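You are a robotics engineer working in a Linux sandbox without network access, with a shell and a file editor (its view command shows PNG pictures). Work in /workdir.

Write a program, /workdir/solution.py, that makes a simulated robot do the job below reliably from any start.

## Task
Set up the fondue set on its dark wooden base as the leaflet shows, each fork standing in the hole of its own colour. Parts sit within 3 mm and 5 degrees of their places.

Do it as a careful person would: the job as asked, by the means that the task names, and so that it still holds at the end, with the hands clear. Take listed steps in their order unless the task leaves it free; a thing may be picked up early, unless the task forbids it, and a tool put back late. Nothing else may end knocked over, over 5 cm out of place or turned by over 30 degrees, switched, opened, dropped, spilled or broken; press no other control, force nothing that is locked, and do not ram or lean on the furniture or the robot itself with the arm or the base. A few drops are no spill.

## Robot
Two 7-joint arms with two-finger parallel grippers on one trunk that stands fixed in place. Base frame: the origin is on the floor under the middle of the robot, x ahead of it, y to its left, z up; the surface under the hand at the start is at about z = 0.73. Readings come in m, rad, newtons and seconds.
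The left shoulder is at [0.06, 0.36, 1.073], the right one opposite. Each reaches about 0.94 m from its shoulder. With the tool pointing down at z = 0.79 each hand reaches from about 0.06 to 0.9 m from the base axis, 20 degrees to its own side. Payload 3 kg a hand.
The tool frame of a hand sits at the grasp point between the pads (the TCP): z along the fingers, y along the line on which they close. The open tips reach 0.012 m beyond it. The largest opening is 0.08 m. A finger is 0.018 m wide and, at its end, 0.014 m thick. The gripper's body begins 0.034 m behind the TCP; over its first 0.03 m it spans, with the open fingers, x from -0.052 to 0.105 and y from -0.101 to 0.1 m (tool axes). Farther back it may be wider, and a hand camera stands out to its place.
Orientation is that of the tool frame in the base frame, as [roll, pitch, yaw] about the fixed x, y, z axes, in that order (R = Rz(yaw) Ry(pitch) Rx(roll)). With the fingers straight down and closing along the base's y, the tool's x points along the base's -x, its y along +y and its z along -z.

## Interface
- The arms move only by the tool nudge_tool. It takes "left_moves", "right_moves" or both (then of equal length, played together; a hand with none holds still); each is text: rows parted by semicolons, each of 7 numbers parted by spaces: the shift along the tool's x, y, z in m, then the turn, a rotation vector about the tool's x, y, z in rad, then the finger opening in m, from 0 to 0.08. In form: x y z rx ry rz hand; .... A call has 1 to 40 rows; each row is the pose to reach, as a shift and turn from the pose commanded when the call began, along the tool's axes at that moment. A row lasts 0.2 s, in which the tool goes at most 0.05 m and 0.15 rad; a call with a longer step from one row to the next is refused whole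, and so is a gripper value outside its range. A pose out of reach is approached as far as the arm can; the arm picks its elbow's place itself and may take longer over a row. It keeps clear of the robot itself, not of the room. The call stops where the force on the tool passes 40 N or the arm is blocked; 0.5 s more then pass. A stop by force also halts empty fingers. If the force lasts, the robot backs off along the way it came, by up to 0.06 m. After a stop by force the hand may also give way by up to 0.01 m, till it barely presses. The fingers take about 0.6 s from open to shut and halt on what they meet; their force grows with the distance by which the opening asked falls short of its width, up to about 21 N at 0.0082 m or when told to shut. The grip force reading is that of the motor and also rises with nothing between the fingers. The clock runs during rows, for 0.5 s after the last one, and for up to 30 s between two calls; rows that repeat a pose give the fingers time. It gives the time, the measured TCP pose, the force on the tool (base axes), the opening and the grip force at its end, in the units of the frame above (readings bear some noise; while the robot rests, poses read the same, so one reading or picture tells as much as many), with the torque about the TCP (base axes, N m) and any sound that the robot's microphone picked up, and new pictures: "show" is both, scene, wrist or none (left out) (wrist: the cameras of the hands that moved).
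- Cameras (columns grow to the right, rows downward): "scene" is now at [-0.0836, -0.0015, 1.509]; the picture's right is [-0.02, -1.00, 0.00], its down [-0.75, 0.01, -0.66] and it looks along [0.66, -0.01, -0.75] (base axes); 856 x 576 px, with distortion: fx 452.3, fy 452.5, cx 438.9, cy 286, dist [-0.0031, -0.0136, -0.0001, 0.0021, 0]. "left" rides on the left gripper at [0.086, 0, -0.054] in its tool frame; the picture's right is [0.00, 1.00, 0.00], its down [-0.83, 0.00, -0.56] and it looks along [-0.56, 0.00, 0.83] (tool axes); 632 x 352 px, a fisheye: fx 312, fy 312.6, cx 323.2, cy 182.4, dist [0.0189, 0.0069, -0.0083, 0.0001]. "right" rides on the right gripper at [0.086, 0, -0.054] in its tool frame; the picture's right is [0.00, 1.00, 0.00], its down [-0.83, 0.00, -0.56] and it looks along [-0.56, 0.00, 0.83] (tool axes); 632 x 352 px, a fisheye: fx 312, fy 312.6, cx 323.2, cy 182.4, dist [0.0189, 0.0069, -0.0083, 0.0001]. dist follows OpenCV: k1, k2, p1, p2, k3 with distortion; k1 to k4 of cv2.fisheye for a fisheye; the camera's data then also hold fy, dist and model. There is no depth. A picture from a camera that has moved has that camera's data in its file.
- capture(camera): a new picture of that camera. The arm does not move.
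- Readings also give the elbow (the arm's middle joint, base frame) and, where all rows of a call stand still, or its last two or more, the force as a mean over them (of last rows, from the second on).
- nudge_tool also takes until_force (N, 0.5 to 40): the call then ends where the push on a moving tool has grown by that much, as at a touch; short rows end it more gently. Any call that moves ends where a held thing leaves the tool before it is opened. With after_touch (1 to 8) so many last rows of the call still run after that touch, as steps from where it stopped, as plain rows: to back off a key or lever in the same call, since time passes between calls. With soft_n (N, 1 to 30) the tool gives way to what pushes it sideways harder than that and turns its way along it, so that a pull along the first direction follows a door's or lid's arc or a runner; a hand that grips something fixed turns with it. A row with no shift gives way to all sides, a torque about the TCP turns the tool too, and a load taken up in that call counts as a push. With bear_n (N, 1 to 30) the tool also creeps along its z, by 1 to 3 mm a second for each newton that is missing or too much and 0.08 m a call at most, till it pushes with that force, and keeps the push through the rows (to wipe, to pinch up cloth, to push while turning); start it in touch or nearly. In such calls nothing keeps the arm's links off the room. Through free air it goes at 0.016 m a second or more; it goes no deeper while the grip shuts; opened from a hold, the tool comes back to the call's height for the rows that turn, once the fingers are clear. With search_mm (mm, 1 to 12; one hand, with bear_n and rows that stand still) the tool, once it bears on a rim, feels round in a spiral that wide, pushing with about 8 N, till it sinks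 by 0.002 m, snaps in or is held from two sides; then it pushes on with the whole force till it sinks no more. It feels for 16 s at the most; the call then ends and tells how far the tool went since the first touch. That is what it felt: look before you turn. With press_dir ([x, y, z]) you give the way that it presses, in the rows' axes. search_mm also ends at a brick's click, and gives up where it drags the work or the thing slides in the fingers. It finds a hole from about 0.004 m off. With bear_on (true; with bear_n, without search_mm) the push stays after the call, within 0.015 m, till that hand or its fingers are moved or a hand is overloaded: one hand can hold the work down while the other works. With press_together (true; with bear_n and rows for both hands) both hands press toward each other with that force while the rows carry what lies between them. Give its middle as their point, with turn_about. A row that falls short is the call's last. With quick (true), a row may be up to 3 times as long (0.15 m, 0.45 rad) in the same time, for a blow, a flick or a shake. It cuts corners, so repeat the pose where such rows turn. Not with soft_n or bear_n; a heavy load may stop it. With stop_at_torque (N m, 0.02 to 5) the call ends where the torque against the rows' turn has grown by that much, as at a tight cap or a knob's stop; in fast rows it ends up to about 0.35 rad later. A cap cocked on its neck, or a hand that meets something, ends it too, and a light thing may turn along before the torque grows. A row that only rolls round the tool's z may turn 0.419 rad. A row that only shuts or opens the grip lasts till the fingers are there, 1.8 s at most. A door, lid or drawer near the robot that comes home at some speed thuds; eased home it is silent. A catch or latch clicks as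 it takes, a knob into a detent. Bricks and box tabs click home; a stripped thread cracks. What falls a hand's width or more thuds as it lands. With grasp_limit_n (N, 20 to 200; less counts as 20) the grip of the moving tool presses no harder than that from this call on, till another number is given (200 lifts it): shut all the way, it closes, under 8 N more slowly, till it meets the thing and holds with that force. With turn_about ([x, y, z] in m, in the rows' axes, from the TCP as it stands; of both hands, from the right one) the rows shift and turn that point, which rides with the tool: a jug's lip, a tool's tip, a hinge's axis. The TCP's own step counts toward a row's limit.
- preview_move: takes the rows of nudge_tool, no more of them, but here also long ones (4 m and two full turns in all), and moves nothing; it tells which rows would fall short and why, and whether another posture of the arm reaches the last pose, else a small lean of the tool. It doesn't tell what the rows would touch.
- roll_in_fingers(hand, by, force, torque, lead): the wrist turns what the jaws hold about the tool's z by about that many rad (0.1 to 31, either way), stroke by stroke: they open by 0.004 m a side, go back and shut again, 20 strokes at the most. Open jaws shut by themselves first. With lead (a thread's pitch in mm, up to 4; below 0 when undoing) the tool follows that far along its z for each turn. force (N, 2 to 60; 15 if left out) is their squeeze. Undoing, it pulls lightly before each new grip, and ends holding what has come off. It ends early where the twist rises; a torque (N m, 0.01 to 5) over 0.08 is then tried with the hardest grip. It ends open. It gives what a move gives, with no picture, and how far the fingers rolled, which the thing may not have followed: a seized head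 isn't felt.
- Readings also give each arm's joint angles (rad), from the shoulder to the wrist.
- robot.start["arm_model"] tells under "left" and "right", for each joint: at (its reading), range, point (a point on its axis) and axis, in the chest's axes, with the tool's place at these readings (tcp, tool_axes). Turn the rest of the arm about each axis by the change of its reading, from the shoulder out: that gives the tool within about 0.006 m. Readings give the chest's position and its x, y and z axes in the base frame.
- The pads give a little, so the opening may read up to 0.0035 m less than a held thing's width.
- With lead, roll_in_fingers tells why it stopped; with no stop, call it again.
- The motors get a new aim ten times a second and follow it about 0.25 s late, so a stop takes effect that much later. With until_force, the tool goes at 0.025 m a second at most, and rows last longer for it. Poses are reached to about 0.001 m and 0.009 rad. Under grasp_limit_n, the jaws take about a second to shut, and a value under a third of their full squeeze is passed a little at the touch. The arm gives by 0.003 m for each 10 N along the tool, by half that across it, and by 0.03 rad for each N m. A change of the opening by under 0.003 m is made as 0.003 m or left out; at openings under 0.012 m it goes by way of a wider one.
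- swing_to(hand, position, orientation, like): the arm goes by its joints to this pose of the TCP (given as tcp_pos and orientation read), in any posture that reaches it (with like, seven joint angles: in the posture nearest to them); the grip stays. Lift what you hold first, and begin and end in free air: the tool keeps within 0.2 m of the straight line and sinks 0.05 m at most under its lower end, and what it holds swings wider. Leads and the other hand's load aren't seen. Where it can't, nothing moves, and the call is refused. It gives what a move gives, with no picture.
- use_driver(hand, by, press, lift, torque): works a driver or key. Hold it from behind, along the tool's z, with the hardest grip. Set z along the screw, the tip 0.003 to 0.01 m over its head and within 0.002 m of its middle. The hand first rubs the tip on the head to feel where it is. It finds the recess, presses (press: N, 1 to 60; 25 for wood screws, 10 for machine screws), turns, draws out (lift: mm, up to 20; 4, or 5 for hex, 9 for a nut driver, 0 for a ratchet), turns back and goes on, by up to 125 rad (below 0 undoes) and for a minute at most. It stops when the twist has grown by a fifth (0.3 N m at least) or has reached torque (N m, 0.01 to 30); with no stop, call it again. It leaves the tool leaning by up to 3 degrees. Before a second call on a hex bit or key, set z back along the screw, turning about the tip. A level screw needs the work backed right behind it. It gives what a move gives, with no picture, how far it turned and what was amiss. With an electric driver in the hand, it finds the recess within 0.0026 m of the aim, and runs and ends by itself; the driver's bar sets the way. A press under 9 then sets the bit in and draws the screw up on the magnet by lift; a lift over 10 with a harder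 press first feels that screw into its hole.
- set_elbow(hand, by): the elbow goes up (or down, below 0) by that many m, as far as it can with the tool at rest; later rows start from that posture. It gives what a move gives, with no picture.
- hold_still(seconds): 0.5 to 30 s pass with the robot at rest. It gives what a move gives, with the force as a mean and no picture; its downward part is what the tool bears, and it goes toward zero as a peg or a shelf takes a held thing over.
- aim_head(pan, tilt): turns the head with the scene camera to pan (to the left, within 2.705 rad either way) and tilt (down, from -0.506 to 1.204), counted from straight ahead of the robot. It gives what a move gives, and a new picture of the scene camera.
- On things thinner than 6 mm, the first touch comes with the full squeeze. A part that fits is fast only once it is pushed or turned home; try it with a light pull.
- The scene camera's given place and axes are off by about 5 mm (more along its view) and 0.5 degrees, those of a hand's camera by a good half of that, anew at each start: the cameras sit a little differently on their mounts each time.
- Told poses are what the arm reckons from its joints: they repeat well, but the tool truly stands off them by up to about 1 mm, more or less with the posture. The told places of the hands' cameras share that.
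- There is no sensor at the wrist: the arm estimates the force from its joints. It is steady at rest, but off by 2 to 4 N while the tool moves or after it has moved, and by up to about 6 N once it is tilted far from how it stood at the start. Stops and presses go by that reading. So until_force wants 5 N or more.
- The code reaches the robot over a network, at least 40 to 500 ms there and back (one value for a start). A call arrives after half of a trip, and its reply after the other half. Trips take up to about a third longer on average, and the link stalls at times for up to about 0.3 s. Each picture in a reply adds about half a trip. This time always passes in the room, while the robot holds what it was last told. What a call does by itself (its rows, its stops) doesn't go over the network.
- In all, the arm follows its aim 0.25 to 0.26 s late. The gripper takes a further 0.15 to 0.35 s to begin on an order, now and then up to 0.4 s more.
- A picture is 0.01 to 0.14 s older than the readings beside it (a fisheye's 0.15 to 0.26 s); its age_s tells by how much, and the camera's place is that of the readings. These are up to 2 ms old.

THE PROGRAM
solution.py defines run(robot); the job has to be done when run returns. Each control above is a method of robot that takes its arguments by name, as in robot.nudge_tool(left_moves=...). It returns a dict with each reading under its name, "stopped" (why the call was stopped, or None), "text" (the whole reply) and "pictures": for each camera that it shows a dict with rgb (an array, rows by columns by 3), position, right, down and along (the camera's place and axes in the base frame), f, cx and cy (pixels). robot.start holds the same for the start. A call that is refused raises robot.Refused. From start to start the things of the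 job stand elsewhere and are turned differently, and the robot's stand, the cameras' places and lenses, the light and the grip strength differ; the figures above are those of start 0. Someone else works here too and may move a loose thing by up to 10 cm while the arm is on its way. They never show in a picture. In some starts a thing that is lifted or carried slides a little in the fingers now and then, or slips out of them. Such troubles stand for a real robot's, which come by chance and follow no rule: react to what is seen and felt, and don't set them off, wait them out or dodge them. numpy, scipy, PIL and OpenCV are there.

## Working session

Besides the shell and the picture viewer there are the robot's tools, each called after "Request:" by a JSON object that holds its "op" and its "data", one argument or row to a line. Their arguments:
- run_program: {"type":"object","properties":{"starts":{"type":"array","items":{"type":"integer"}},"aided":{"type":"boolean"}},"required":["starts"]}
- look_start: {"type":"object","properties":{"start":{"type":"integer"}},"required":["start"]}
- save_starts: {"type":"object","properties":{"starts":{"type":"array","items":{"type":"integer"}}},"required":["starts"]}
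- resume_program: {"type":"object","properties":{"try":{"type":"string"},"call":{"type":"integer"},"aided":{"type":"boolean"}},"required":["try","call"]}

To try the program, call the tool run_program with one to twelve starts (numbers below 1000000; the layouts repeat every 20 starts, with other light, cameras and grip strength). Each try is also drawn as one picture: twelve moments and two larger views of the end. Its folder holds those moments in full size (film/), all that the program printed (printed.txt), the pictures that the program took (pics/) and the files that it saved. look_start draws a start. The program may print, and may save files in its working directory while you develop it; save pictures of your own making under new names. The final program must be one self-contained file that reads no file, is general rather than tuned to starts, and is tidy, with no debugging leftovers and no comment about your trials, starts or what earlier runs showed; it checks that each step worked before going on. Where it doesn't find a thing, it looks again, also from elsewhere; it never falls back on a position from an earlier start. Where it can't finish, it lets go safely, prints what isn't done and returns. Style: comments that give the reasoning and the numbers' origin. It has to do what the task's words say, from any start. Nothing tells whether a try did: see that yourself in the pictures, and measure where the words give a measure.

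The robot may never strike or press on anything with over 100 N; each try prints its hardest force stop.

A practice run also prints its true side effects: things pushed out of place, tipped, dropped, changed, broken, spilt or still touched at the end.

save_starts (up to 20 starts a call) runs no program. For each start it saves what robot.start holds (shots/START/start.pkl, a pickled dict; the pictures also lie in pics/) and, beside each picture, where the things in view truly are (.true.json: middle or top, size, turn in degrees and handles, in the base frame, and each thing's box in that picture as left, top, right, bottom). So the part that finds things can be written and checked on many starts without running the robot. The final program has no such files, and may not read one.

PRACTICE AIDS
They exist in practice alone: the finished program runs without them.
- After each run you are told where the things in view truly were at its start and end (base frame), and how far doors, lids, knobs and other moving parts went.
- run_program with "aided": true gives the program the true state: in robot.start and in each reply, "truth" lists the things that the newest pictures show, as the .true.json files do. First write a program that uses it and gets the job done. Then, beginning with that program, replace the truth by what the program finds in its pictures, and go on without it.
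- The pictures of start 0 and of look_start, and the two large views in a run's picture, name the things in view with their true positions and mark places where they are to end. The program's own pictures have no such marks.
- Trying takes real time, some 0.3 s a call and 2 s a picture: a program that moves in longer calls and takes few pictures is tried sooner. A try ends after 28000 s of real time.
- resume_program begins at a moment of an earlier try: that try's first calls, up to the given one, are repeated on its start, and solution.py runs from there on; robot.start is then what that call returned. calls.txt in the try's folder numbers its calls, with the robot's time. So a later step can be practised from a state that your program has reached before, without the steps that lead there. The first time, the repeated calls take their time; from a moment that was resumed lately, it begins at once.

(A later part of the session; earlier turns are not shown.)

```bash
cd /workdir; cat src/30_kit.py
```

```text
# ---------------------------------------------------------------------------------------------
# The kit. Sizes were measured in close views and by touch. Each part's frame has its origin in
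# the middle of its underside and z along its axis; the base's x runs along its length.
# ---------------------------------------------------------------------------------------------

DECK, BLOCK_TOP, BOARD_THICKNESS = 0.020, 0.045, 0.009
FORK_HOLES = np.array([[x, y, BLOCK_TOP] for x in (-0.127, 0.127) for y in (0.05, 0.0, -0.05)])
LEG_HOLES = np.array([0.059 * heading(a) + DECK * Z for a in np.radians([90, 210, 330])])
PAINT_RADIUS, FORK_HOLE_RADIUS, LEG_HOLE_RADIUS, RECESS_RADIUS = 0.013, 0.006, 0.0041, 0.029
# Against the wood, brass has less blue for its green, the red enamel less green for its red, and
# paper more blue for its red.
GOLD_INSIDE, RED_INSIDE, PALE_INSIDE = unit([[0, -0.6, 1], [-0.5, 1, 0.3], [0.4, 0, -1]])
FINE = 0.002                    # spacing of the points that fill the height map

# The base lies in a nest of battens on the parts board, which also bears the racks and rails.
BOARD = ((-0.42, -0.093, -BOARD_THICKNESS), (0.42, 0.217, 0.0))
BLOCKS = (((-0.145, -0.075, 0), (-0.109, 0.075, BLOCK_TOP)),
          ((0.109, -0.075, 0), (0.145, 0.075, BLOCK_TOP)))
FORK_RACK = ((0.167, 0.139, 0), (0.413, 0.165, 0.030))
LEG_RACK = ((-0.158, 0.149, 0), (-0.032, 0.175, 0.011))
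FIXTURES = Solid(boxes=[
    BOARD, *BLOCKS, FORK_RACK, LEG_RACK, ((-0.145, -0.075, 0), (0.145, 0.075, DECK)),
    ((-0.155, -0.085, 0), (0.155, 0.085, 0.006)),
    ((-0.369, -0.088, 0), (-0.361, 0.052, 0.008)), ((-0.299, -0.088, 0), (-0.291, 0.052, 0.008))])
FIXTURE_SURFACE = FIXTURES.points(FINE)
BARE_BOARD, BOARD_COLOUR = np.linspace((-0.2, 0.11, 0), (0.41, 0.11, 0), 60), (1.0, 0.86, 0.67)
FORK_SLOTS = np.array([[0.1853 + 0.042 * i, 0.1521, 0.0] for i in range(6)])
LEG_SLOTS = np.array([[-0.05 - 0.045 * i, 0.1626, 0.003] for i in range(3)])

BASE_MARKS = Edges.join(
    [circle(PAINT_RADIUS, BLOCK_TOP, BRIGHT_INSIDE, 24, hole) for hole in FORK_HOLES]
    + [circle(FORK_HOLE_RADIUS, BLOCK_TOP, DARK_INSIDE, 16, hole) for hole in FORK_HOLES]
    + [circle(LEG_HOLE_RADIUS, DECK, DARK_INSIDE, 16, hole) for hole in LEG_HOLES])
RACK_MARKS = Edges.join([circle(0.0056, FORK_RACK[1][2], DARK_INSIDE, 16, slot) for slot in FORK_SLOTS]
                        + [circle(LEG_HOLE_RADIUS, LEG_RACK[1][2], DARK_INSIDE, 16, slot) for slot in LEG_SLOTS])


def base_marks(eye):
    """The paint rings and holes, which give the base's pose finely from close by."""
    return BASE_MARKS


def all_marks(eye):
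    """With the racks' holes as well, for work at the racks."""
    return Edges.join([BASE_MARKS, RACK_MARKS])


def at_racks(pose):
    return pose.p[1] > FORK_RACK[0][1]


def base_outline(eye):
    """What shows of the base and its board from afar; it tells their two ends apart."""
    return Edges.join([BASE_MARKS, box_outline(*BOARD, eye, ANY, 0.02)]
                      + [box_outline(*block, eye, DARK_INSIDE, 0.01) for block in BLOCKS])


# The leaflet is a sheet that leans back on two ribs and a foot plate; y points to its reader.
LEAFLET_HALF, LEAFLET_DEPTH, LEAFLET_HEIGHT, LEAFLET_RIDGE = 0.21, 0.0965, 0.268, -0.0575
LEAFLET = Solid(boxes=[
    ((-LEAFLET_HALF, np.interp(z, (0, LEAFLET_HEIGHT), (-LEAFLET_DEPTH, LEAFLET_RIDGE - 0.004)), z),
     (LEAFLET_HALF, np.interp(z, (0, LEAFLET_HEIGHT), (LEAFLET_DEPTH, LEAFLET_RIDGE)),
      z + LEAFLET_HEIGHT / 20)) for z in np.arange(20) * LEAFLET_HEIGHT / 20])
LEAFLET_SURFACE = LEAFLET.points(FINE)


def leaflet_outline(eye):
    """The sheet's top and sides, and its foot (from the front) or the plate's (from behind)."""
    top, front, back = (np.array([0, y, z]) for y, z in (
        (LEAFLET_RIDGE, LEAFLET_HEIGHT), (LEAFLET_DEPTH, 0), (-LEAFLET_DEPTH, 0.002)))
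    side, from_behind = LEAFLET_HALF * X, eye[1] < 0
    foot = back if from_behind else front
    pieces = [line(top - side, top + side, Z, PALE_INSIDE, 24),
              line(foot - side, foot + side, -Z, PALE_INSIDE, 24)]
    for end in (side, -side):
        pieces.append(line(top + end, front + end, end, PALE_INSIDE, 20))
        pieces.append(line(back + end, front + end, end, PALE_INSIDE, 20 * from_behind))
    return Edges.join(pieces)


GREY = (0.57, 1.5)              # blue over red of a colourless thing, even if it mirrors the wood
AIMED_MISFIT = 0.67             # a third of the job's tolerance is kept in hand for errors of sight
UPSET = 0.12                    # three times the tilt that a socket allows a rod


class Part(Solid):
    """One part of the set: its shape, its look and how it is held. Its seat and its likeliest
    pose are in the base's frame; it has no pose while it is held or before it is first found."""

    shape = ()                  # tubes, and boxes if any
    circles = ()                # (radius, height) of those that show from afar; a rod has none
    patch = ()                  # (radius, height) of circles on which its colour is read
    blueness = (0.0, np.inf)    # the range of its blue as a share of its red
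    stands_at = 0.0             # how far over the board it is laid out
    period = 0.0                # the turn after which it looks and fits the same; 0 if round
    grip_radius = 0.0           # where the TCP stands: 0 on the axis, else astride a wall
    grip_height = 0.0
    widths = ()                 # the least and the most that the fingers read when they hold it
    opening = FULL_OPENING
    leans = (-45, 45)           # the hand's least and greatest lean on it, in degrees
    over_flange = False         # whether the finger tips stand just above a part of it
    sink = 0.0                  # how far it goes into what holds it
    sockets = ()                # for a rod, the places where it can stand
    spins = (0.0,)              # the turns that it may make as the pads shut on it
    top_shows = True            # whether a picture tells how high it is between the pads

    def __init__(self, pose=None):
        super().__init__(*self.shape)
        self.name = type(self).__name__.lower()
        self.surface, self.skin = self.points(FINE), self.points(0.008)
        self.height, self.radius = self.surface[:, 2].max(), self.tubes[:, 1].max()
        self.middle = self.height / 2 * Z
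        self.patch_points = np.concatenate([ring_points(r, z, 24) for r, z in self.patch])
        self.pose, self.lost = pose, pose is None
        self.fallen = False                     # whether it is a rod that is in no socket
        self.located = False                    # whether such a rod has been seen from two sides
        self.missed_at = []                     # where it was last upright, before a search for it
        self.dropped_at = None                  # where it left the fingers, until it is taken again
        self.askew = False                      # whether a mishap may have turned it unseen
        self.failed_grips = []                  # tool poses that could not be reached or shut on it
        self.gripped = self.in_hand = None      # its pose in the tool frame: at first, and now
        self.home, self.seat = pose, None       # where it was laid out, and where it belongs
        self.rests_on = []
        self.displaced = []                     # the forks moved out of its way, with their places
        self.tries, self.allowed = 0, AIMED_MISFIT

    # Its look

    def edges(self, eye):
        """The edges of its body, for a camera at `eye`."""
        raise NotImplementedError

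    def marks(self, eye):
        """Further edges, which tell how a round body is turned."""
        return []

    def unhidden(self, pieces, eye):
        edges = Edges.join(pieces)
        return edges.only(~self.hides(edges.points, eye))

    def outline(self, eye):
        return self.unhidden(self.edges(eye) + self.marks(eye), eye)

    def marks_found(self, view, pose):
        """How many points of its marks lie on edges of the picture, and how many are in sight."""
        edges, normals, _ = edges_in_sight(view, lambda eye: self.unhidden(self.marks(eye), eye), pose)
        pixels = view.project(pose(edges.points))
        found, weight = match_edges(view, pixels, normals, edges.contrast, 2)
        return np.sum(weight * (np.abs(np.sum((found - pixels) * normals, 1)) < 1.6)), len(weight)

    def colour_in(self, view, pose):
        colours = view.colours(pose(self.patch_points))
        return np.median(colours, 0) + 1 if len(colours) else None

    def shows(self, view, fit):
        """Whether a fit is one of this part: by its edges and, unless it is held or fits well
        where it is expected, by its colour."""
        held = self.pose is None and not self.lost
        expected = not self.lost or self.sockets and fit.pose.tilt < UPSET
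        return fit.support > 0.45 and fit.in_view > 0.25 and bool(
            held or expected and fit.support > 0.72 or self.has_colour(self.colour_in(view, fit.pose), fit))

    def has_colour(self, colour, fit):
        return colour is None or self.blueness[0] < colour[2] / colour[0] < self.blueness[1]

    def socket_at(self, pose):
        """The pose, nearest to this one, in which it stands in a socket; None if it is in none."""
        return next((upright(socket, pose.yaw) for socket in self.sockets
                     if pose.tilt < UPSET and np.linalg.norm(socket - pose.p) < 0.01), None)

    @property
    def lies(self):
        return self.fallen and self.pose.tilt > UPSET

    @property
    def haunts(self):
        """Where it may be, for all that is known, while it has not been seen well."""
        if self.lost:
            return [self.pose, *self.missed_at]
        return self.missed_at if self.lies and not self.located else []

    # Its grips

    def grips(self):
        """Tool poses in the part's frame; turned about the part's axis they give all others."""
        grips = []
        for lean in np.radians(np.arange(self.leans[0], self.leans[1] + 1, 7.5)):
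            # A leaning finger's corner reaches lower than its tip.
            rise = (0.009 * abs(np.sin(lean)) + 0.012 * (np.cos(lean) - 1)) * self.over_flange
            grips += [Pose((0, y, self.grip_height + rise), tool_turn(0, lean))
                      for y in {self.grip_radius, -self.grip_radius}]
        return grips

    def can_grip(self, p, R, askew):
        return np.ones(p.shape[:-1], bool)

    def readings(self, pose):
        """The poses that look the same as this one, yet call for other grips."""
        return [pose]

    def feel_turn(self, width):
        """How far it is turned from what was thought, by the width at which it is held."""
        return 0.0

    # Its seat

    def is_near(self, pose):
        return np.linalg.norm(self.pose(self.middle) - pose(self.middle)) < 0.02

    @property
    def aim(self):
        """The seat, moved most of the way to where the parts under it were seen to stand."""
        offsets = [below.pose.p - below.seat.p for below in self.rests_on if below.misfit < 2]
        return self.seat.shifted(0.7 * np.mean(offsets, 0) * (1, 1, 0)) if offsets else self.seat

    @property
    def misfit(self):
        """How far from its seat it was last seen, as a share of the job's 3 mm and 5 degrees."""
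        if self.lost or self.pose is None or self.seat is None:
            return np.inf
        off = self.seat.inv() @ self.pose
        turn = wrap(off.yaw, self.period) if self.period else 0
        return max(np.linalg.norm(off(self.middle) - self.middle) / 0.003,
                   np.hypot(off.tilt, turn) / np.radians(5))


class Cup(Part):
    shape = ([(0.025, 0.028, 0.0, 0.036), (0.0, 0.025, 0.0, 0.003)],)
    circles = ((0.025, 0.036), (0.028, 0.036))
    patch, blueness = ((0.008, 0.0355), (0.016, 0.0355)), GREY
    grip_height, widths, opening, sink = 0.027, (0.052, 0.059), 0.076, 0.0105

    def edges(self, eye):
        # The polished wall mirrors the wood around it; only the bright lip stands out.
        return [circle(0.025, 0.0356, DARK_INSIDE, 64), circle(0.028, 0.0349, BRIGHT_INSIDE, 64)]


class Crown(Part):
    shape = ([(0.0, 0.024, 0.0, 0.006), (0.0, 0.029, 0.006, 0.010), (0.0105, 0.0145, 0.010, 0.024)],)
    circles = ((0.029, 0.009), (0.0105, 0.024))
    patch, blueness = ((0.017, 0.010), (0.026, 0.010)), (0.0, 0.72)
    period = np.pi / 6
    grip_height, widths, opening, sink = 0.0245, (0.025, 0.032), 0.052, 0.006
    leans, over_flange = (-30, 30), True
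    spins = np.radians(np.arange(-15, 15, 5))
    DOTS = Edges.join([circle(0.0025, 0.010, DARK_INSIDE, 8, 0.022 * heading(a))
                       for a in np.radians(np.arange(0, 360, 30))])

    def edges(self, eye):
        return [rim(0.0288, 0.009, 1, 1, eye, GOLD_INSIDE), rim(0.0288, 0.0067, 1, -1, eye, GOLD_INSIDE),
                circle(0.01075, 0.0235, DARK_INSIDE, 32)]

    def marks(self, eye):
        return [self.DOTS]


class Ring(Part):
    shape = ([(0.047, 0.071, 0.0, 0.009)],)
    circles = ((0.071, 0.006), (0.047, 0.006))
    patch, blueness = ((0.052, 0.009), (0.066, 0.009)), GREY
    stands_at = 0.008
    period = 2 * np.pi / 3
    grip_radius, grip_height, widths, opening, sink = 0.059, 0.009, (0.021, 0.028), 0.044, 0.0095
    leans = (-22.5, 22.5)
    HOLES = Edges.join([circle(0.0045, 0.009, ANY, 20, hole) for hole in LEG_HOLES])

    def edges(self, eye):
        return [rim(r, z, wall, face, eye, DARK_INSIDE, count=72)
                for r, wall in ((0.071, 1), (0.047, -1))
                for z, face in ((0.0086, 1), (0.0005, -1))]

    def marks(self, eye):
        return [self.HOLES]

    def can_grip(self, p, R, askew):
        """Between the holes, so that the pins come up clear of the fingers."""
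        return np.linalg.norm(p[..., None, :2] - LEG_HOLES[:, :2], axis=-1).min(-1) > 0.02


class Pot(Part):
    shape = ([(0.0712, 0.0745, 0.024, 0.079), (0.0, 0.069, 0.013, 0.024), (0.0, 0.046, 0.0, 0.013)],
             [((-0.019, 0.070, 0.058), (0.019, 0.091, 0.0652)),
              ((-0.019, -0.091, 0.058), (0.019, -0.070, 0.0652))])
    circles = ((0.071, 0.079), (0.0745, 0.079))
    patch, blueness = ((0.04, 0.079), (0.06, 0.079)), GREY
    period = np.pi
    grip_radius, grip_height, widths, opening, sink = 0.073, 0.066, (0.0008, 0.0075), 0.030, 0.0065
    leans = (-22.5, 22.5)

    def edges(self, eye):
        return [circle(0.071, 0.0778, -RED_INSIDE, 120), fillet(0.0744, 0.0795, 1, 0.0024, eye, count=120),
                flanks(0.0744, 0.025, 0.070, eye, count=16),
                fillet(0.0744, 0.009, -1, 0.015, eye, count=120)]

    def marks(self, eye):
        # The boxes above are the handles' cores; their skins lie 1 mm further out, rounded.
        handles = Edges.join([box_outline(low - 0.001, high + 0.001, eye, ANY, 0.0015, 0.0042)
                              for low, high in self.boxes])
        return [handles.only(np.abs(handles.points[:, 1]) > 0.078)]

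    def can_grip(self, p, R, askew):
        """Beside a handle, and with the camera on that side, so that it sees the handle."""
        beside = np.abs(p[..., 0])
        return (beside > 0.034) & (beside < 0.064) & (R[..., 0, 0] * p[..., 0] < 0)


class Collar(Part):
    shape = ([(0.040, 0.070, 0.0, 0.005), (0.040, 0.076, 0.005, 0.008), (0.040, 0.043, 0.008, 0.024)],)
    circles = ((0.076, 0.007), (0.040, 0.024))
    patch, blueness = ((0.055, 0.008), (0.069, 0.008)), GREY
    grip_radius, grip_height, widths, opening, sink = 0.0415, 0.0225, (0.0008, 0.0075), 0.026, 0.0065
    leans, over_flange = (-22.5, 22.5), True

    def edges(self, eye):
        return [rim(0.076, 0.008, 1, 1, eye, count=96), rim(0.076, 0.006, 1, -1, eye, count=96),
                rim(0.043, 0.0235, 1, 1, eye, crease=ANY), circle(0.0399, 0.0235)]


class Rod(Part):
    """A part that stands only in a socket. One that has fallen is taken from the side, and the
    other hand then takes it from there as if it stood."""

    barrel = ()                 # radius, bottom and top of its thick stretch
    holds = ()                  # the heights at which it is held out to the other hand

    @property
    def barrel_middle(self):
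        return np.mean(self.barrel[1:]) * Z

    def likeness(self, colours):
        """A measure that is higher on its barrel than on what is around."""
        raise NotImplementedError

    def side_grips(self, to_hand_over):
        """Tool poses across it, which stop the finger tips 1.5 mm short of what it lies on. For
        the other hand to take it, the camera and the hand's lean must keep away from its top."""
        holds = self.holds if to_hand_over else np.arange(0.008, self.height - 0.005, 0.02)
        grips, body = [], KDTree(self.surface)
        for z, side, degrees in itertools.product(holds, (1, -1), range(45, 136, 15)):
            if not to_hand_over or degrees >= 75 and z + 0.11 < self.grip_height or (
                    degrees >= 90 and side == 1):
                lean = np.radians(degrees)
                short = 0.012 * np.sin(lean) + 0.009 * abs(np.cos(lean)) - self.barrel[0] + 0.0015
                grips.append(Pose((-side * short, 0, z), tool_turn(0, side * lean)))
        return [grip for grip in grips if body.query(grip(HAND_SKIN))[0].min() > 0.008]


class Leg(Rod):
    shape = ([(0.0, 0.00375, 0.0, 0.087), (0.0, 0.0073, 0.008, 0.079)],)
    barrel = (0.0073, 0.008, 0.079)
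    patch, blueness = ((0.0073, 0.03), (0.0073, 0.055)), GREY
    grip_height, widths, opening, sink = 0.060, (0.011, 0.018), 0.030, 0.008
    sockets = (*LEG_SLOTS, *(LEG_HOLES - sink * Z))
    holds = (0.018, 0.028)

    def edges(self, eye):
        return [flanks(0.0073, 0.010, 0.077, eye, DARK_INSIDE, 24),
                rim(0.0073, 0.008, 1, -1, eye, DARK_INSIDE, count=32),
                rim(0.0073, 0.079, 1, 1, eye, DARK_INSIDE, ANY, count=32)]

    def likeness(self, colours):
        return -np.log(colours.mean(-1) + 10) - 2 * np.linalg.norm(tint_of(colours), axis=-1)

    def readings(self, pose):
        return [pose, pose @ Pose(self.height * Z, rot(np.pi * X))][:1 + (pose.tilt > UPSET)]


class Fork(Rod):
    shape = ([(0.0, 0.0052, 0.0, 0.088), (0.0, 0.002, 0.088, 0.165)],
             [((-0.004, -0.0004, 0.165), (0.004, 0.0004, 0.194))])
    barrel = (0.0052, 0.0, 0.088)
    patch = ((0.001, 0.045), (0.001, 0.06), (0.001, 0.075))
    period = np.pi
    grip_height, widths, opening, sink = 0.175, (0.0008, 0.012), 0.018, 0.035
    leans = (-30, 22.5)         # beyond these its lower end is behind the pads, or out of the picture
    sockets = (*FORK_SLOTS, *(FORK_HOLES - sink * Z))
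    holds = (0.01, 0.025, 0.04, 0.055, 0.075, 0.11)
    STEM = Solid(shape[0])
    # The head is a Y of wire. Its two branches show well; the tines are mostly between the pads.
    BRANCHES = [Pose(0.165 * Z, rot(slant * Y)) for slant in (0.29, -0.29)]
    HEAD = (0.0081, 0.0027)     # what the fingers read across both tines, and on their flat
    tint = None                 # of its handle, once that has been seen

    def edges(self, eye):
        # It is seen against the holes and their paint, whose rims must not pass for its own.
        contrast = ANY if self.tint is None else -unit(self.tint)
        return [flanks(0.0052, 0.003, 0.085, eye, contrast, 16),
                rim(0.0051, 0.0, 1, -1, eye, contrast, count=32),
                rim(0.0052, 0.0882, 1, 1, eye, contrast, count=32)]

    @property
    def top_shows(self):
        """The branches serve where its turn is known and the pads don't lie flat on them."""
        return not self.askew and (self.pose is not None or abs(self.gripped.R[1, 1]) < 0.5)

    def marks(self, eye):
        """Its steel: the shaft and the branches."""
        if not self.top_shows:
            return [flanks(0.002, 0.1, 0.16, eye, count=16)]
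        return [flanks(0.002, 0.1, 0.16, eye, count=10)] + [
            flanks(0.0012, 0.005, 0.0095, pose.inv()(eye), count=8).placed(pose) for pose in self.BRANCHES]

    def unhidden(self, pieces, eye):
        edges = Edges.join(pieces)
        return edges.only(~self.STEM.hides(edges.points, eye))

    def likeness(self, colours):
        tints, hue = tint_of(colours), unit(self.tint)
        return np.maximum(tints @ hue - np.linalg.norm(np.cross(tints, hue), axis=-1), 0)

    def has_colour(self, colour, fit):
        """Its thin edges are matched by chance more often, so more of them and its colour must be
        in sight. The glossy handle mirrors the wood, which moves its hue by up to 35 degrees and
        takes up to a third of its tint; steel has under half."""
        if fit.support < 0.55 or colour is None:
            return False
        return self.tint is None or tint_of(colour) @ unit(self.tint) > max(
            np.cos(np.radians(42)) * np.linalg.norm(tint_of(colour)), 0.5 * np.linalg.norm(self.tint))

    def can_grip(self, p, R, askew):
        """Across both tines, which keeps it from turning; if it may be askew, by their flat, as
        the pads then turn it square, and with little lean, which gives the best view of it."""
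        return (np.abs(R[..., int(askew), 1]) > 0.999) & (R[..., 2, 2] < -0.95 * askew)

    def readings(self, pose):
        return [spun(pose, turn) for turn in np.arange(6 if self.fallen else 1) * np.pi / 6]

    def feel_turn(self, width):
        """Friction can hold the head skewed between the pads. Which way is not felt, so the two
        are tried in turn; from the width across the tines on, it is nearer to that than to flat."""
        across, flat = self.HEAD
        self.askew &= width > flat + 0.0013
        if not self.askew:
            return 0.0
        if width > across - 0.0003:
            return np.pi / 2
        return (-1) ** self.tries * (np.arcsin(width / np.hypot(across, flat)) - np.arctan2(flat, across))
```

```bash
cd /workdir; cat src/40_table.py
```

```text
# ---------------------------------------------------------------------------------------------
# Finding things, and what is known of the table
# ---------------------------------------------------------------------------------------------

TABLE_LEVEL = 0.73              # as given; the base's fit then tells it more finely
# How far things may stand from where they are expected, as (three shifts, three turns).
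BASE_FROM_AFAR = (0.008, 0.008, 0.008, 0.004, 0.004, 0.015)
BASE_FROM_NEAR = (0.002, 0.002, 0.0015, 0.004, 0.004, 0.006)
BESIDE_BOARD = (0.025, 0.015, 0.004, 0.01, 0.01, 0.03)
IN_SOCKET = (0.003, 0.003, 0.001, 0.02, 0.02, 0.03)
ON_END = (0.008, 0.008, 0.001, 0.01, 0.01, 0)
LYING = (0.005, 0.002, 0.008, 0.03, 0.1, 0)     # x across the rod and level, z along it
LOCATED = (0.002, 0.002, 0.002, 0.01, 0.01, 0)
# What one picture leaves open of a rod's pose, with z along the line of sight and x across the rod.
ONE_SIDED = (0.0015, 0.003, 0.015, 0.2, 0.02, 0.02)
HELD_UP = (0.003, 0.003, 0.003, 0.025, 0.025, 0)
# A lost part may be anywhere this near to where it was last known, and stand on a block.
DOUBT = Solid([(0.0, 0.07, BLOCK_TOP, BLOCK_TOP)]).points(FINE)


def slopes(view, places):
    """The picture redrawn on a grid of places, as if all that it shows lay in their plane: for
    each colour, the slope of its logarithm, as a complex number."""
    pixels = view.project(places)
    shade = np.log(view.read(pixels) + 25)
    return (cv2.Sobel(shade, -1, 0, 1) + 1j * cv2.Sobel(shade, -1, 1, 0)) * view.frames(pixels)[..., None]


def peaks(scores, count):
    """The cells of the highest peaks that stand at least 2 cm apart."""
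    cells = np.argwhere((scores >= cv2.dilate(scores, np.ones((17, 17)))) & (scores > 0))
    return [tuple(cell) for cell in cells[np.argsort(-scores[tuple(cells.T)])[:count]]]


def cell_place(cell, z):
    return np.append(HeightMap.ORIGIN + np.multiply(cell, HeightMap.CELL), z)


def roundness(view, circles, places, axis=Z):
    """For each of a grid of places, how well the picture's edges run round it on these circles
    (radius, height along `axis`)."""
    votes = 0
    for radius, z in circles:
        slope = slopes(view, places + z * axis)
        # Squaring a slope doubles its angle, so it counts the same whichever side is lighter.
        edges = np.sum(slope ** 2, -1) / (np.sum(np.abs(slope) ** 2, -1) + 0.5)
        offsets = grid(*[(radius + 0.008, HeightMap.CELL)] * 2) @ [1, 1j]
        band = np.exp(-0.5 * ((np.abs(offsets) - radius) / 0.002) ** 2)
        ring = band / band.sum() * np.exp(2j * np.angle(offsets))
        votes += (cv2.filter2D(edges.real.astype(np.float32), -1, ring.real)
                  + cv2.filter2D(edges.imag.astype(np.float32), -1, ring.imag))
    return votes


def bars(view, rod, level, where):
    """The places and directions of the clearest bars of a rod's colour and size at this level,
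    among the cells `where`."""
    radius, bottom, top = rod.barrel
    pixels = view.project(HeightMap.places(level))
    likeness = rod.likeness(view.read(pixels)).astype(np.float32)
    offsets = grid(*[((top - bottom) / 2, HeightMap.CELL)] * 2) @ [1, 1j]
    angles, scores = np.radians(np.arange(0, 180, 7.5)), []
    for angle in angles:
        local = offsets * np.exp(-1j * angle)
        strips = [np.exp(-0.5 * ((local.imag - side * (radius + 0.007)) / 0.002) ** 2)
                  * (np.abs(local.real) < 0.4 * (top - bottom)) for side in (0, 1, -1)]
        middle, left, right = (cv2.filter2D(likeness, -1, strip / strip.sum()) for strip in strips)
        scores.append(middle - np.maximum(left, right))
    scores = np.array(scores) * view.frames(pixels) * where
    return [(cell_place(cell, level), heading(angles[np.argmax(scores[:, cell[0], cell[1]])]))
            for cell in peaks(scores.max(0) - scores.max() / 4, 12)]


def resting(floor, rod, place, way, eye):
    """The poses, lowest first, in which a rod rests on the floor and looks, from `eye`, as if its
    barrel were at `place` and it pointed along `way`; straight up stands for a rod on end. One
    picture tells a thin thing's distance and pitch poorly, so each pitch is slid along the line of
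    sight as far as it can go. It rests where the end that stops it changes."""
    radius, bottom, top = rod.barrel
    spine = np.arange(0, rod.height, 0.004)
    radii = np.where((spine >= bottom) & (spine < top), radius, 0.002)
    sight, centre = unit(place - eye), rod.surface.mean(0)
    slides = place + np.arange(-0.25, 0.1, 0.0005)[:, None, None] * sight
    slides = slides[np.logical_and.accumulate(floor.gap(slides) > 0)]
    across = unit(np.cross(way, sight))
    level = unit(np.cross(across, Z) * (np.cross(across, Z) @ way))
    axes = [Z] if way is Z else [rot(np.radians(pitch) * across) @ level for pitch in np.arange(-75, 76, 2.5)]
    poses, ends = [], []
    for axis in axes:
        underside = np.outer(spine - rod.barrel_middle[2], axis) - np.outer(radii, Z) * np.hypot(*axis[:2])
        R = upright((0, 0, 0), np.arctan2(axis[1], axis[0]) + np.pi / 2).R @ rot(np.arccos(axis[2]) * X)
        for middle in slides[floor.gap(underside + slides) > 0][-1:]:
            poses.append(Pose(middle[0] - R @ rod.barrel_middle, R))
            gaps = floor.gap((underside + middle + 0.0005 * sight)[:, None])
            ends.append(spine[np.argmin(gaps)] > centre[2])
    heights = np.array([pose(centre)[2] for pose in poses])
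    picks = {i + int(heights[i + 1] < heights[i]) for i in np.flatnonzero(np.diff(ends))}
    return [poses[i] for rank, i in enumerate(np.argsort(heights)) if i in picks or rank == 0][:3]


def fit_rod(view, rod, pose, sigma):
    """Fits a rod that is in no socket, and so may be turned about its barrel's middle."""
    return search([view], rod.outline, Guess(pose, sigma, pose @ Pose(rod.barrel_middle)))


def one_sided(rod, pose, eye):
    """The guess at a rod's pose that is left by one picture, taken from `eye`."""
    sight = unit(pose(rod.barrel_middle) - eye)
    across = unit(np.cross(pose.axis, sight))
    return Guess(pose, ONE_SIDED,
                 Pose(pose(rod.barrel_middle), np.column_stack([across, np.cross(sight, across), sight])))


def triangulate(views, rod, pose):
    """The first view tells the plane through its camera in which a rod lies. Of all shifts and
    turns in that plane, this is the one at which every view shows the barrel's colour best."""
    guess = one_sided(rod, pose, views[0].pose.p)
    x = grid((0, 1), (0.015, 0.003), (0.1, 0.004), (1.2, 0.04), (0, 1), (0, 1)).reshape(-1, 6)
    spine = guess.relative(np.linspace(*rod.barrel[1:], 12)[:, None] * Z)
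    points = guess.frame(carried(spine, x[:, :3], Rotation.from_rotvec(x[:, 3:]).as_matrix()))
    scores = sum(rod.likeness(view.read(view.project(points))).mean(-1) for view in views)
    return guess.at(x[np.argmax(scores)])


def base_guesses(view):
    """Poses at which six round marks lie like the base's paint rings."""
    level = TABLE_LEVEL + BOARD_THICKNESS
    marks = roundness(view, [(PAINT_RADIUS, BLOCK_TOP), (FORK_HOLE_RADIUS, BLOCK_TOP)],
                      HeightMap.places(level))
    marks = cv2.dilate(marks, np.ones((3, 3)))
    yaws, scores = np.radians(np.arange(0, 180, 2)), []
    for yaw in yaws:
        steps = np.round(FORK_HOLES @ rot(yaw * Z).T / HeightMap.CELL).astype(int)[:, :2]
        scores.append(sum(np.roll(marks, -step, (0, 1)) for step in steps))
    scores = np.array(scores)
    return [upright(cell_place(cell, level), yaws[np.argmax(scores[:, cell[0], cell[1]])] + end)
            for cell in peaks(scores.max(0), 3) for end in (0, np.pi)]


def find_base(view):
    """The best fit of base and board anywhere in a picture from afar."""
    return max((search([view], base_outline, Guess(pose, [0.006, 0.006, 0.006, 0, 0, 0.02]))
                for pose in base_guesses(view)), key=lambda fit: fit.support)


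def find_leaflet(view, base):
    """The leaflet stands along the side of the board that bears the racks, facing it."""
    side = BOARD[1][1] + LEAFLET_DEPTH + 0.01
    guesses = [Guess(base @ upright((x, side, -BOARD_THICKNESS), np.pi), BESIDE_BOARD)
               for x in np.linspace(-0.35, 0.35, 15)]
    return max((search([view], leaflet_outline, guess) for guess in guesses),
               key=lambda fit: fit.merit * fit.in_view).pose


def fit_round(view, part, pose, was_seated):
    """Fits a round part that stands near `pose`. Its turn is sought all round if the picture
    holds the whole of it; else, where one stray edge could pass for its marks, only nearby."""
    def guess(pose, sigma):
        # The top is what shows best, so a tilt is counted about that.
        return Guess(pose, sigma, pose @ Pose(part.height * Z))

    def evidence(turn):
        # Half of the marks lie on some edge by chance. A part in its seat is seldom turned.
        found, in_sight = part.marks_found(view, spun(fit.pose, turn))
        return found - (0.3 if was_seated and abs(turn) < 0.05 else 0.5) * in_sight

    fit = search([view], lambda eye: part.unhidden(part.edges(eye), eye),
                 guess(pose, [0.005, 0.005, 0.004, 0.1, 0.1, 0]))
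    if part.period:
        whole = view.frames(view.project(fit.pose(part.skin))).mean() > 0.9
        span = part.period / 2 if whole else 0.1
        # Steps of 1 mm at its rim, which is two or three pixels in a close view.
        turned = spun(fit.pose, max(np.arange(-span, span, 0.001 / part.radius), key=evidence))
        fit = search([view], part.outline, guess(turned, [0.002, 0.002, 0.002, 0.03, 0.03, 0.04]))
    return fit


class Table:
    """The base's pose, and all else relative to it, so that a better look at the base sets the
    rest right as well."""

    def __init__(self, base, leaflet):
        self.base, self.leaflet = base, base.inv() @ leaflet
        self.parts = []
        self.clutter = np.zeros((0, 3))

    def of(self, kind):
        return [part for part in self.parts if isinstance(part, kind)]

    def standing(self, *but):
        return [part for part in self.parts if part.pose is not None and part not in but]

    def screens(self, but=None):
        """What may hide things from a camera, without the part or the FIXTURES looked at."""
        return ([(self.base, FIXTURES)] * (but is not FIXTURES) + [(self.base @ self.leaflet, LEAFLET)]
                + [(self.base @ part.pose, part) for part in self.standing(but)])

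    def heights(self, *but):
        level = self.base.p[2] - BOARD_THICKNESS
        heights = HeightMap(level, HeightMap(level))
        heights.add(self.base(np.concatenate(
            [FIXTURE_SURFACE, self.leaflet(LEAFLET_SURFACE)]
            + [part.pose(part.surface) for part in self.standing(*but)])))
        heights.clutter.add(self.base(np.concatenate(
            [self.clutter] + [DOUBT + pose.p + part.height * Z
                              for part in self.standing(*but) for pose in part.haunts])))
        return heights

    def beyond_board(self, level):
        """How far each cell of the height map is outside the board."""
        local = self.base.inv()(HeightMap.places(level))[..., :2]
        return np.max(np.maximum(BOARD[0][:2] - local, local - BOARD[1][:2]), -1)

    def note_clutter(self, view):
        """Clear edges round the board that no known thing explains are taken as the rims of
        other things, up to 45 mm high. The wood's grain stays under the threshold."""
        level = self.base.p[2] - BOARD_THICKNESS
        floor = HeightMap.places(level)
        outside = self.beyond_board(level)
        bare = (outside > 0) & (outside < 0.25)
        bare[bare] = view.behind(self.screens()).sees(floor[bare])
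        bare = cv2.erode(bare.astype(np.uint8), np.ones((9, 9))) > 0
        rims = floor[bare & (np.sum(np.abs(slopes(view, floor)) ** 2, -1) > 0.5)]
        sight = view.pose.p - rims
        self.clutter = self.base.inv()(np.concatenate(
            [rims + z * sight / sight[:, 2:] for z in (0.015, 0.03, 0.045)]))

    def is_free(self, part, pose):
        """Whether the middle of a part at this pose would be outside all that is known."""
        middle = pose(part.middle)
        bodies = [(Pose(), (*BLOCKS[1][1][:2], DECK)),
                  (self.leaflet, (LEAFLET_HALF, LEAFLET_DEPTH, LEAFLET_HEIGHT))]
        bodies += [(other.pose @ Pose(other.middle), other.middle + 0.7 * other.radius * (X + Y))
                   for other in self.standing(part) if not other.lost]
        return not any(np.all(np.abs(body.inv()(middle)) < half) for body, half in bodies)

    def vacant(self, part):
        """The poses in which a rod could stand in a socket that no other part takes up."""
        return [Pose(socket) for socket in part.sockets
                if all(np.linalg.norm(other.pose.p - socket) > 0.01 for other in self.standing(part))]

    def open_places(self, arm, rod):
        """Poses in which a rod would lie with its barrel flat on the board, or on the bare table beside
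        it, and have room for a hand over either end: the best two for each way that it can point."""
        def room(points, yaw):
            turns = np.tile([[tool_turn(yaw)], [tool_turn(yaw + np.pi)]], (1, len(points), 1, 1))
            return arm.score(heights, np.array([points + 0.012 * Z] * 2), turns).max(0)

        heights, stations, places = self.heights(rod), np.arange(0, rod.height, 0.01), []
        spots = self.base(grid((0.4, 0.02), (0.25, 0.02), (0, 1)).reshape(-1, 3) + np.mean(BOARD, 0))
        spots[:, 2] = heights.heights[heights.cells(spots)] + rod.barrel[0]
        for yaw in self.base.yaw + np.arange(4) * np.pi / 2:
            spines = spots[:, None] + np.outer(stations, heading(yaw))
            ground = heights.heights[heights.cells(spines[:, stations < rod.barrel[2]])]
            spines = spines[(np.ptp(ground, axis=1) < 0.001) & (ground[:, 0] < self.base.p[2] + 0.001)
                            & (heights.gap(spines, 0.02) > 0) & (heights.clutter.gap(spines, 0.04) > 0)]
            feet, scores = spines[:, 0], np.minimum(room(spines[:, 2], yaw), room(spines[:, -1], yaw))
            # The board is the surer ground, and a short way the safer.
            merits = scores + 30 * feet[:, 2] - np.linalg.norm(feet - self.base(rod.pose.p), axis=1)
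            for _ in range(2):
                if np.any(scores > 0.6):
                    foot = feet[np.argmax(np.where(scores > 0.6, merits, -np.inf))]
                    places.append(Pose(foot, rot(yaw * Z) @ rot(np.pi / 2 * Y)))
                    scores[np.linalg.norm(feet - foot, axis=1) < 0.15] = 0
        return places

    def way_out(self, arm, rod):
        """The least shift along the ground that draws a rod, just gripped, from under other parts
        and has room for the hand; none if there is no such shift."""
        heights, roofs, pose = self.heights(), HeightMap(0), arm.pose @ rod.in_hand
        for part in self.of((Ring, Pot, Collar)):
            roofs.add(self.base(part.pose(part.surface)))
        ways = []
        for end in (1, -1):
            shifts = np.outer(np.arange(0, 0.16, 0.005), end * unit(pose.axis * (1, 1, 0))) + 0.003 * Z
            room = arm.score(heights, arm.pose.p + shifts, np.tile(arm.pose.R, (len(shifts), 1, 1)), arm.width)
            out = roofs.gap(pose(rod.skin) + shifts[:, None], 0.005) > -0.005
            ways += list(shifts[np.logical_and.accumulate(room > 0) & out])
        return min(ways, key=np.linalg.norm, default=0 * Z)

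    def measure_rod(self, view, rod, pose):
        # A rod that is in a socket is nearer to its middle than an earlier look can tell.
        socket = rod.socket_at(pose)
        if socket:
            return search([view], rod.outline, Guess(self.base @ socket, IN_SOCKET))
        pose, on_end = self.base @ pose, pose.tilt < UPSET
        if rod.located and not rod.lost:
            return fit_rod(view, rod, pose, LOCATED)
        rests = resting(self.heights(*self.of(Rod)), rod, pose(rod.barrel_middle),
                        Z if on_end else pose.axis, view.pose.p)
        rested = max(rests, key=lambda rest: rest.axis @ pose.axis, default=pose)
        return fit_rod(view, rod, rested, ON_END if on_end else LYING)

    def locate(self, rod, first, second):
        """Fits a fallen rod to the view in which it was last measured and to one more at once;
        tells whether both bear the fit out."""
        views, pose = [view.behind(self.screens(rod)) for view in (first, second)], self.base @ rod.pose
        fit = max((search(views, rod.outline, one_sided(rod, start, first.pose.p))
                   for start in (pose, triangulate(views, rod, pose))), key=lambda fit: fit.merit)
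        self.note(rod, fit)
        rod.located = rod.shows(views[0], fit) and all(
            rate(view, rod.outline, fit.pose).support > 0.45 for view in views)
        rod.lost = not rod.located
        return rod.located

    def measure(self, view, part, pose):
        """The fit of a part near a pose in the base's frame, or None if it isn't seen there."""
        view = view.behind(self.screens(part))
        if isinstance(part, Rod):
            fit = self.measure_rod(view, part, pose)
            # Many things look like a fork's handle, so a lost one must show its steel too.
            needed = 0.4 * (part.lost and not part.socket_at(self.base.inv() @ fit.pose))
        else:
            fit = fit_round(view, part, self.base @ pose, pose is part.pose and part.misfit < 1)
            # The head camera's word on the turn is only a first guess; a hand's must be sure.
            needed = 0.6 if view.arm else 0.0
        if part.period and needed:
            found, in_sight = part.marks_found(view, fit.pose)
            if found < needed * max(in_sight, 16):
                return None
        return fit if part.shows(view, fit) else None

    def note(self, part, fit):
        """Takes a part's pose from a fit, or counts it as lost if there is none."""
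        part.located &= not part.lost
        part.lost = fit is None
        if fit:
            part.pose = self.base.inv() @ fit.pose
            part.fallen = isinstance(part, Rod) and not part.socket_at(part.pose)
        part.askew |= part.fallen
        return not part.lost

    def within_sight(self, view, level):
        """The cells at which things are sought: round the board and, for a hand camera, up to 0.5 m
        from it, where a fork's handle is 6 pixels wide."""
        distance = np.linalg.norm(HeightMap.places(level) - view.pose.p, axis=-1)
        return (self.beyond_board(level) < 0.35) & (distance < (0.5 if view.arm else np.inf))

    def round_guesses(self, view, part):
        """Poses in which a part stands on the board or the table and has round edges in the picture."""
        level = self.base.p[2] + part.stands_at
        scores = roundness(view, part.circles, HeightMap.places(level)) * self.within_sight(view, level)
        return [upright(cell_place(cell, level)) for cell in peaks(scores, 8)]

    def dropped_guesses(self, view, part):
        """The same within 0.1 m of where a part was dropped. There it may have landed on anything,
        and at a tilt, so planes of all heights and slopes are tried."""
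        floor, drop, guesses = self.heights(part), self.base(part.dropped_at.p), []
        window = grid(*[(0.1 + part.radius, HeightMap.CELL)] * 2, (0, 1))[:, :, 0]
        top = floor.heights[floor.cells(drop + window)].max()
        for tilt in np.radians(np.arange(0, 49, 12)):
            levels = np.arange(floor.level, top + 0.008, 0.015) + part.radius * np.sin(tilt) / 2
            for turn in np.linspace(0, 2 * np.pi, int(30 * np.sin(tilt)) + 1, endpoint=False):
                R = rot(tilt * heading(turn))
                for level in levels:
                    places = Pose((*drop[:2], level), R)(window)
                    scores = roundness(view, part.circles, places, R[:, 2])
                    guesses += [(scores[cell], Pose(places[cell], R)) for cell in peaks(scores, 2)]
        resting = [(score, pose) for score, pose in guesses if abs(floor.gap(pose(part.skin))) < 0.015]
        return [pose for _, pose in sorted(resting, key=lambda guess: -guess[0])[:10]]

    def rod_guesses(self, view, rod):
        """Poses in which a fallen rod, lying or on end, would look like a bar in the picture."""
        level, eye = self.base.p[2] + rod.barrel[0], view.pose.p
        floor, guesses = self.heights(*self.of(Rod)), []
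        for place, way in bars(view, rod, level, self.within_sight(view, level)):
            # A leg's ends are alike. A rod that stands on end points away from under the camera.
            on_end = abs(unit(np.cross(way, eye - place))[2]) < 0.15
            for way in [way, -way][:1 + bool(rod.period)] + [Z] * int(on_end):
                guesses += resting(floor, rod, place, way, eye)
        view = view.behind(self.screens(rod))
        return [pose for pose in guesses if view.sees(pose(rod.patch_points)).any()]

    def find(self, view, part, decoys=()):
        """Searches the whole picture for a part, except at the places of things that have already
        passed for it; notes its pose and tells if it is there."""
        if part.pose and not part.fallen:
            part.missed_at = [part.pose]
        guesses = (self.rod_guesses if isinstance(part, Rod) else self.round_guesses)(view, part)
        if part.circles and part.dropped_at:
            guesses += self.dropped_guesses(view, part)
        poses = [self.base.inv() @ guess for guess in guesses] + self.vacant(part)
        fits = [self.measure(view, part, pose) for pose in [part.pose, *poses]
                if pose and self.is_free(part, pose)]
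        twins = [(twin, (self.base @ twin.pose).inv()) for twin in self.standing(part)
                 if type(twin) is type(part) and not twin.lost]

        def is_new(fit):
            # What lies in line with another part of its kind is that part, seen at a wrong depth.
            beyond = 2 * fit.pose(part.patch_points.mean(0)) - view.pose.p
            return (self.is_free(part, self.base.inv() @ fit.pose)
                    and not any(twin.hides(local([beyond]), local(view.pose.p)) for twin, local in twins)
                    and all(np.linalg.norm(fit.pose(part.middle) - decoy) > 0.03 for decoy in decoys))

        fits = [fit for fit in fits if fit and is_new(fit)]
        best = max(fits, key=lambda fit: fit.support * np.sqrt(fit.in_view), default=None)
        return self.note(part, best)
```

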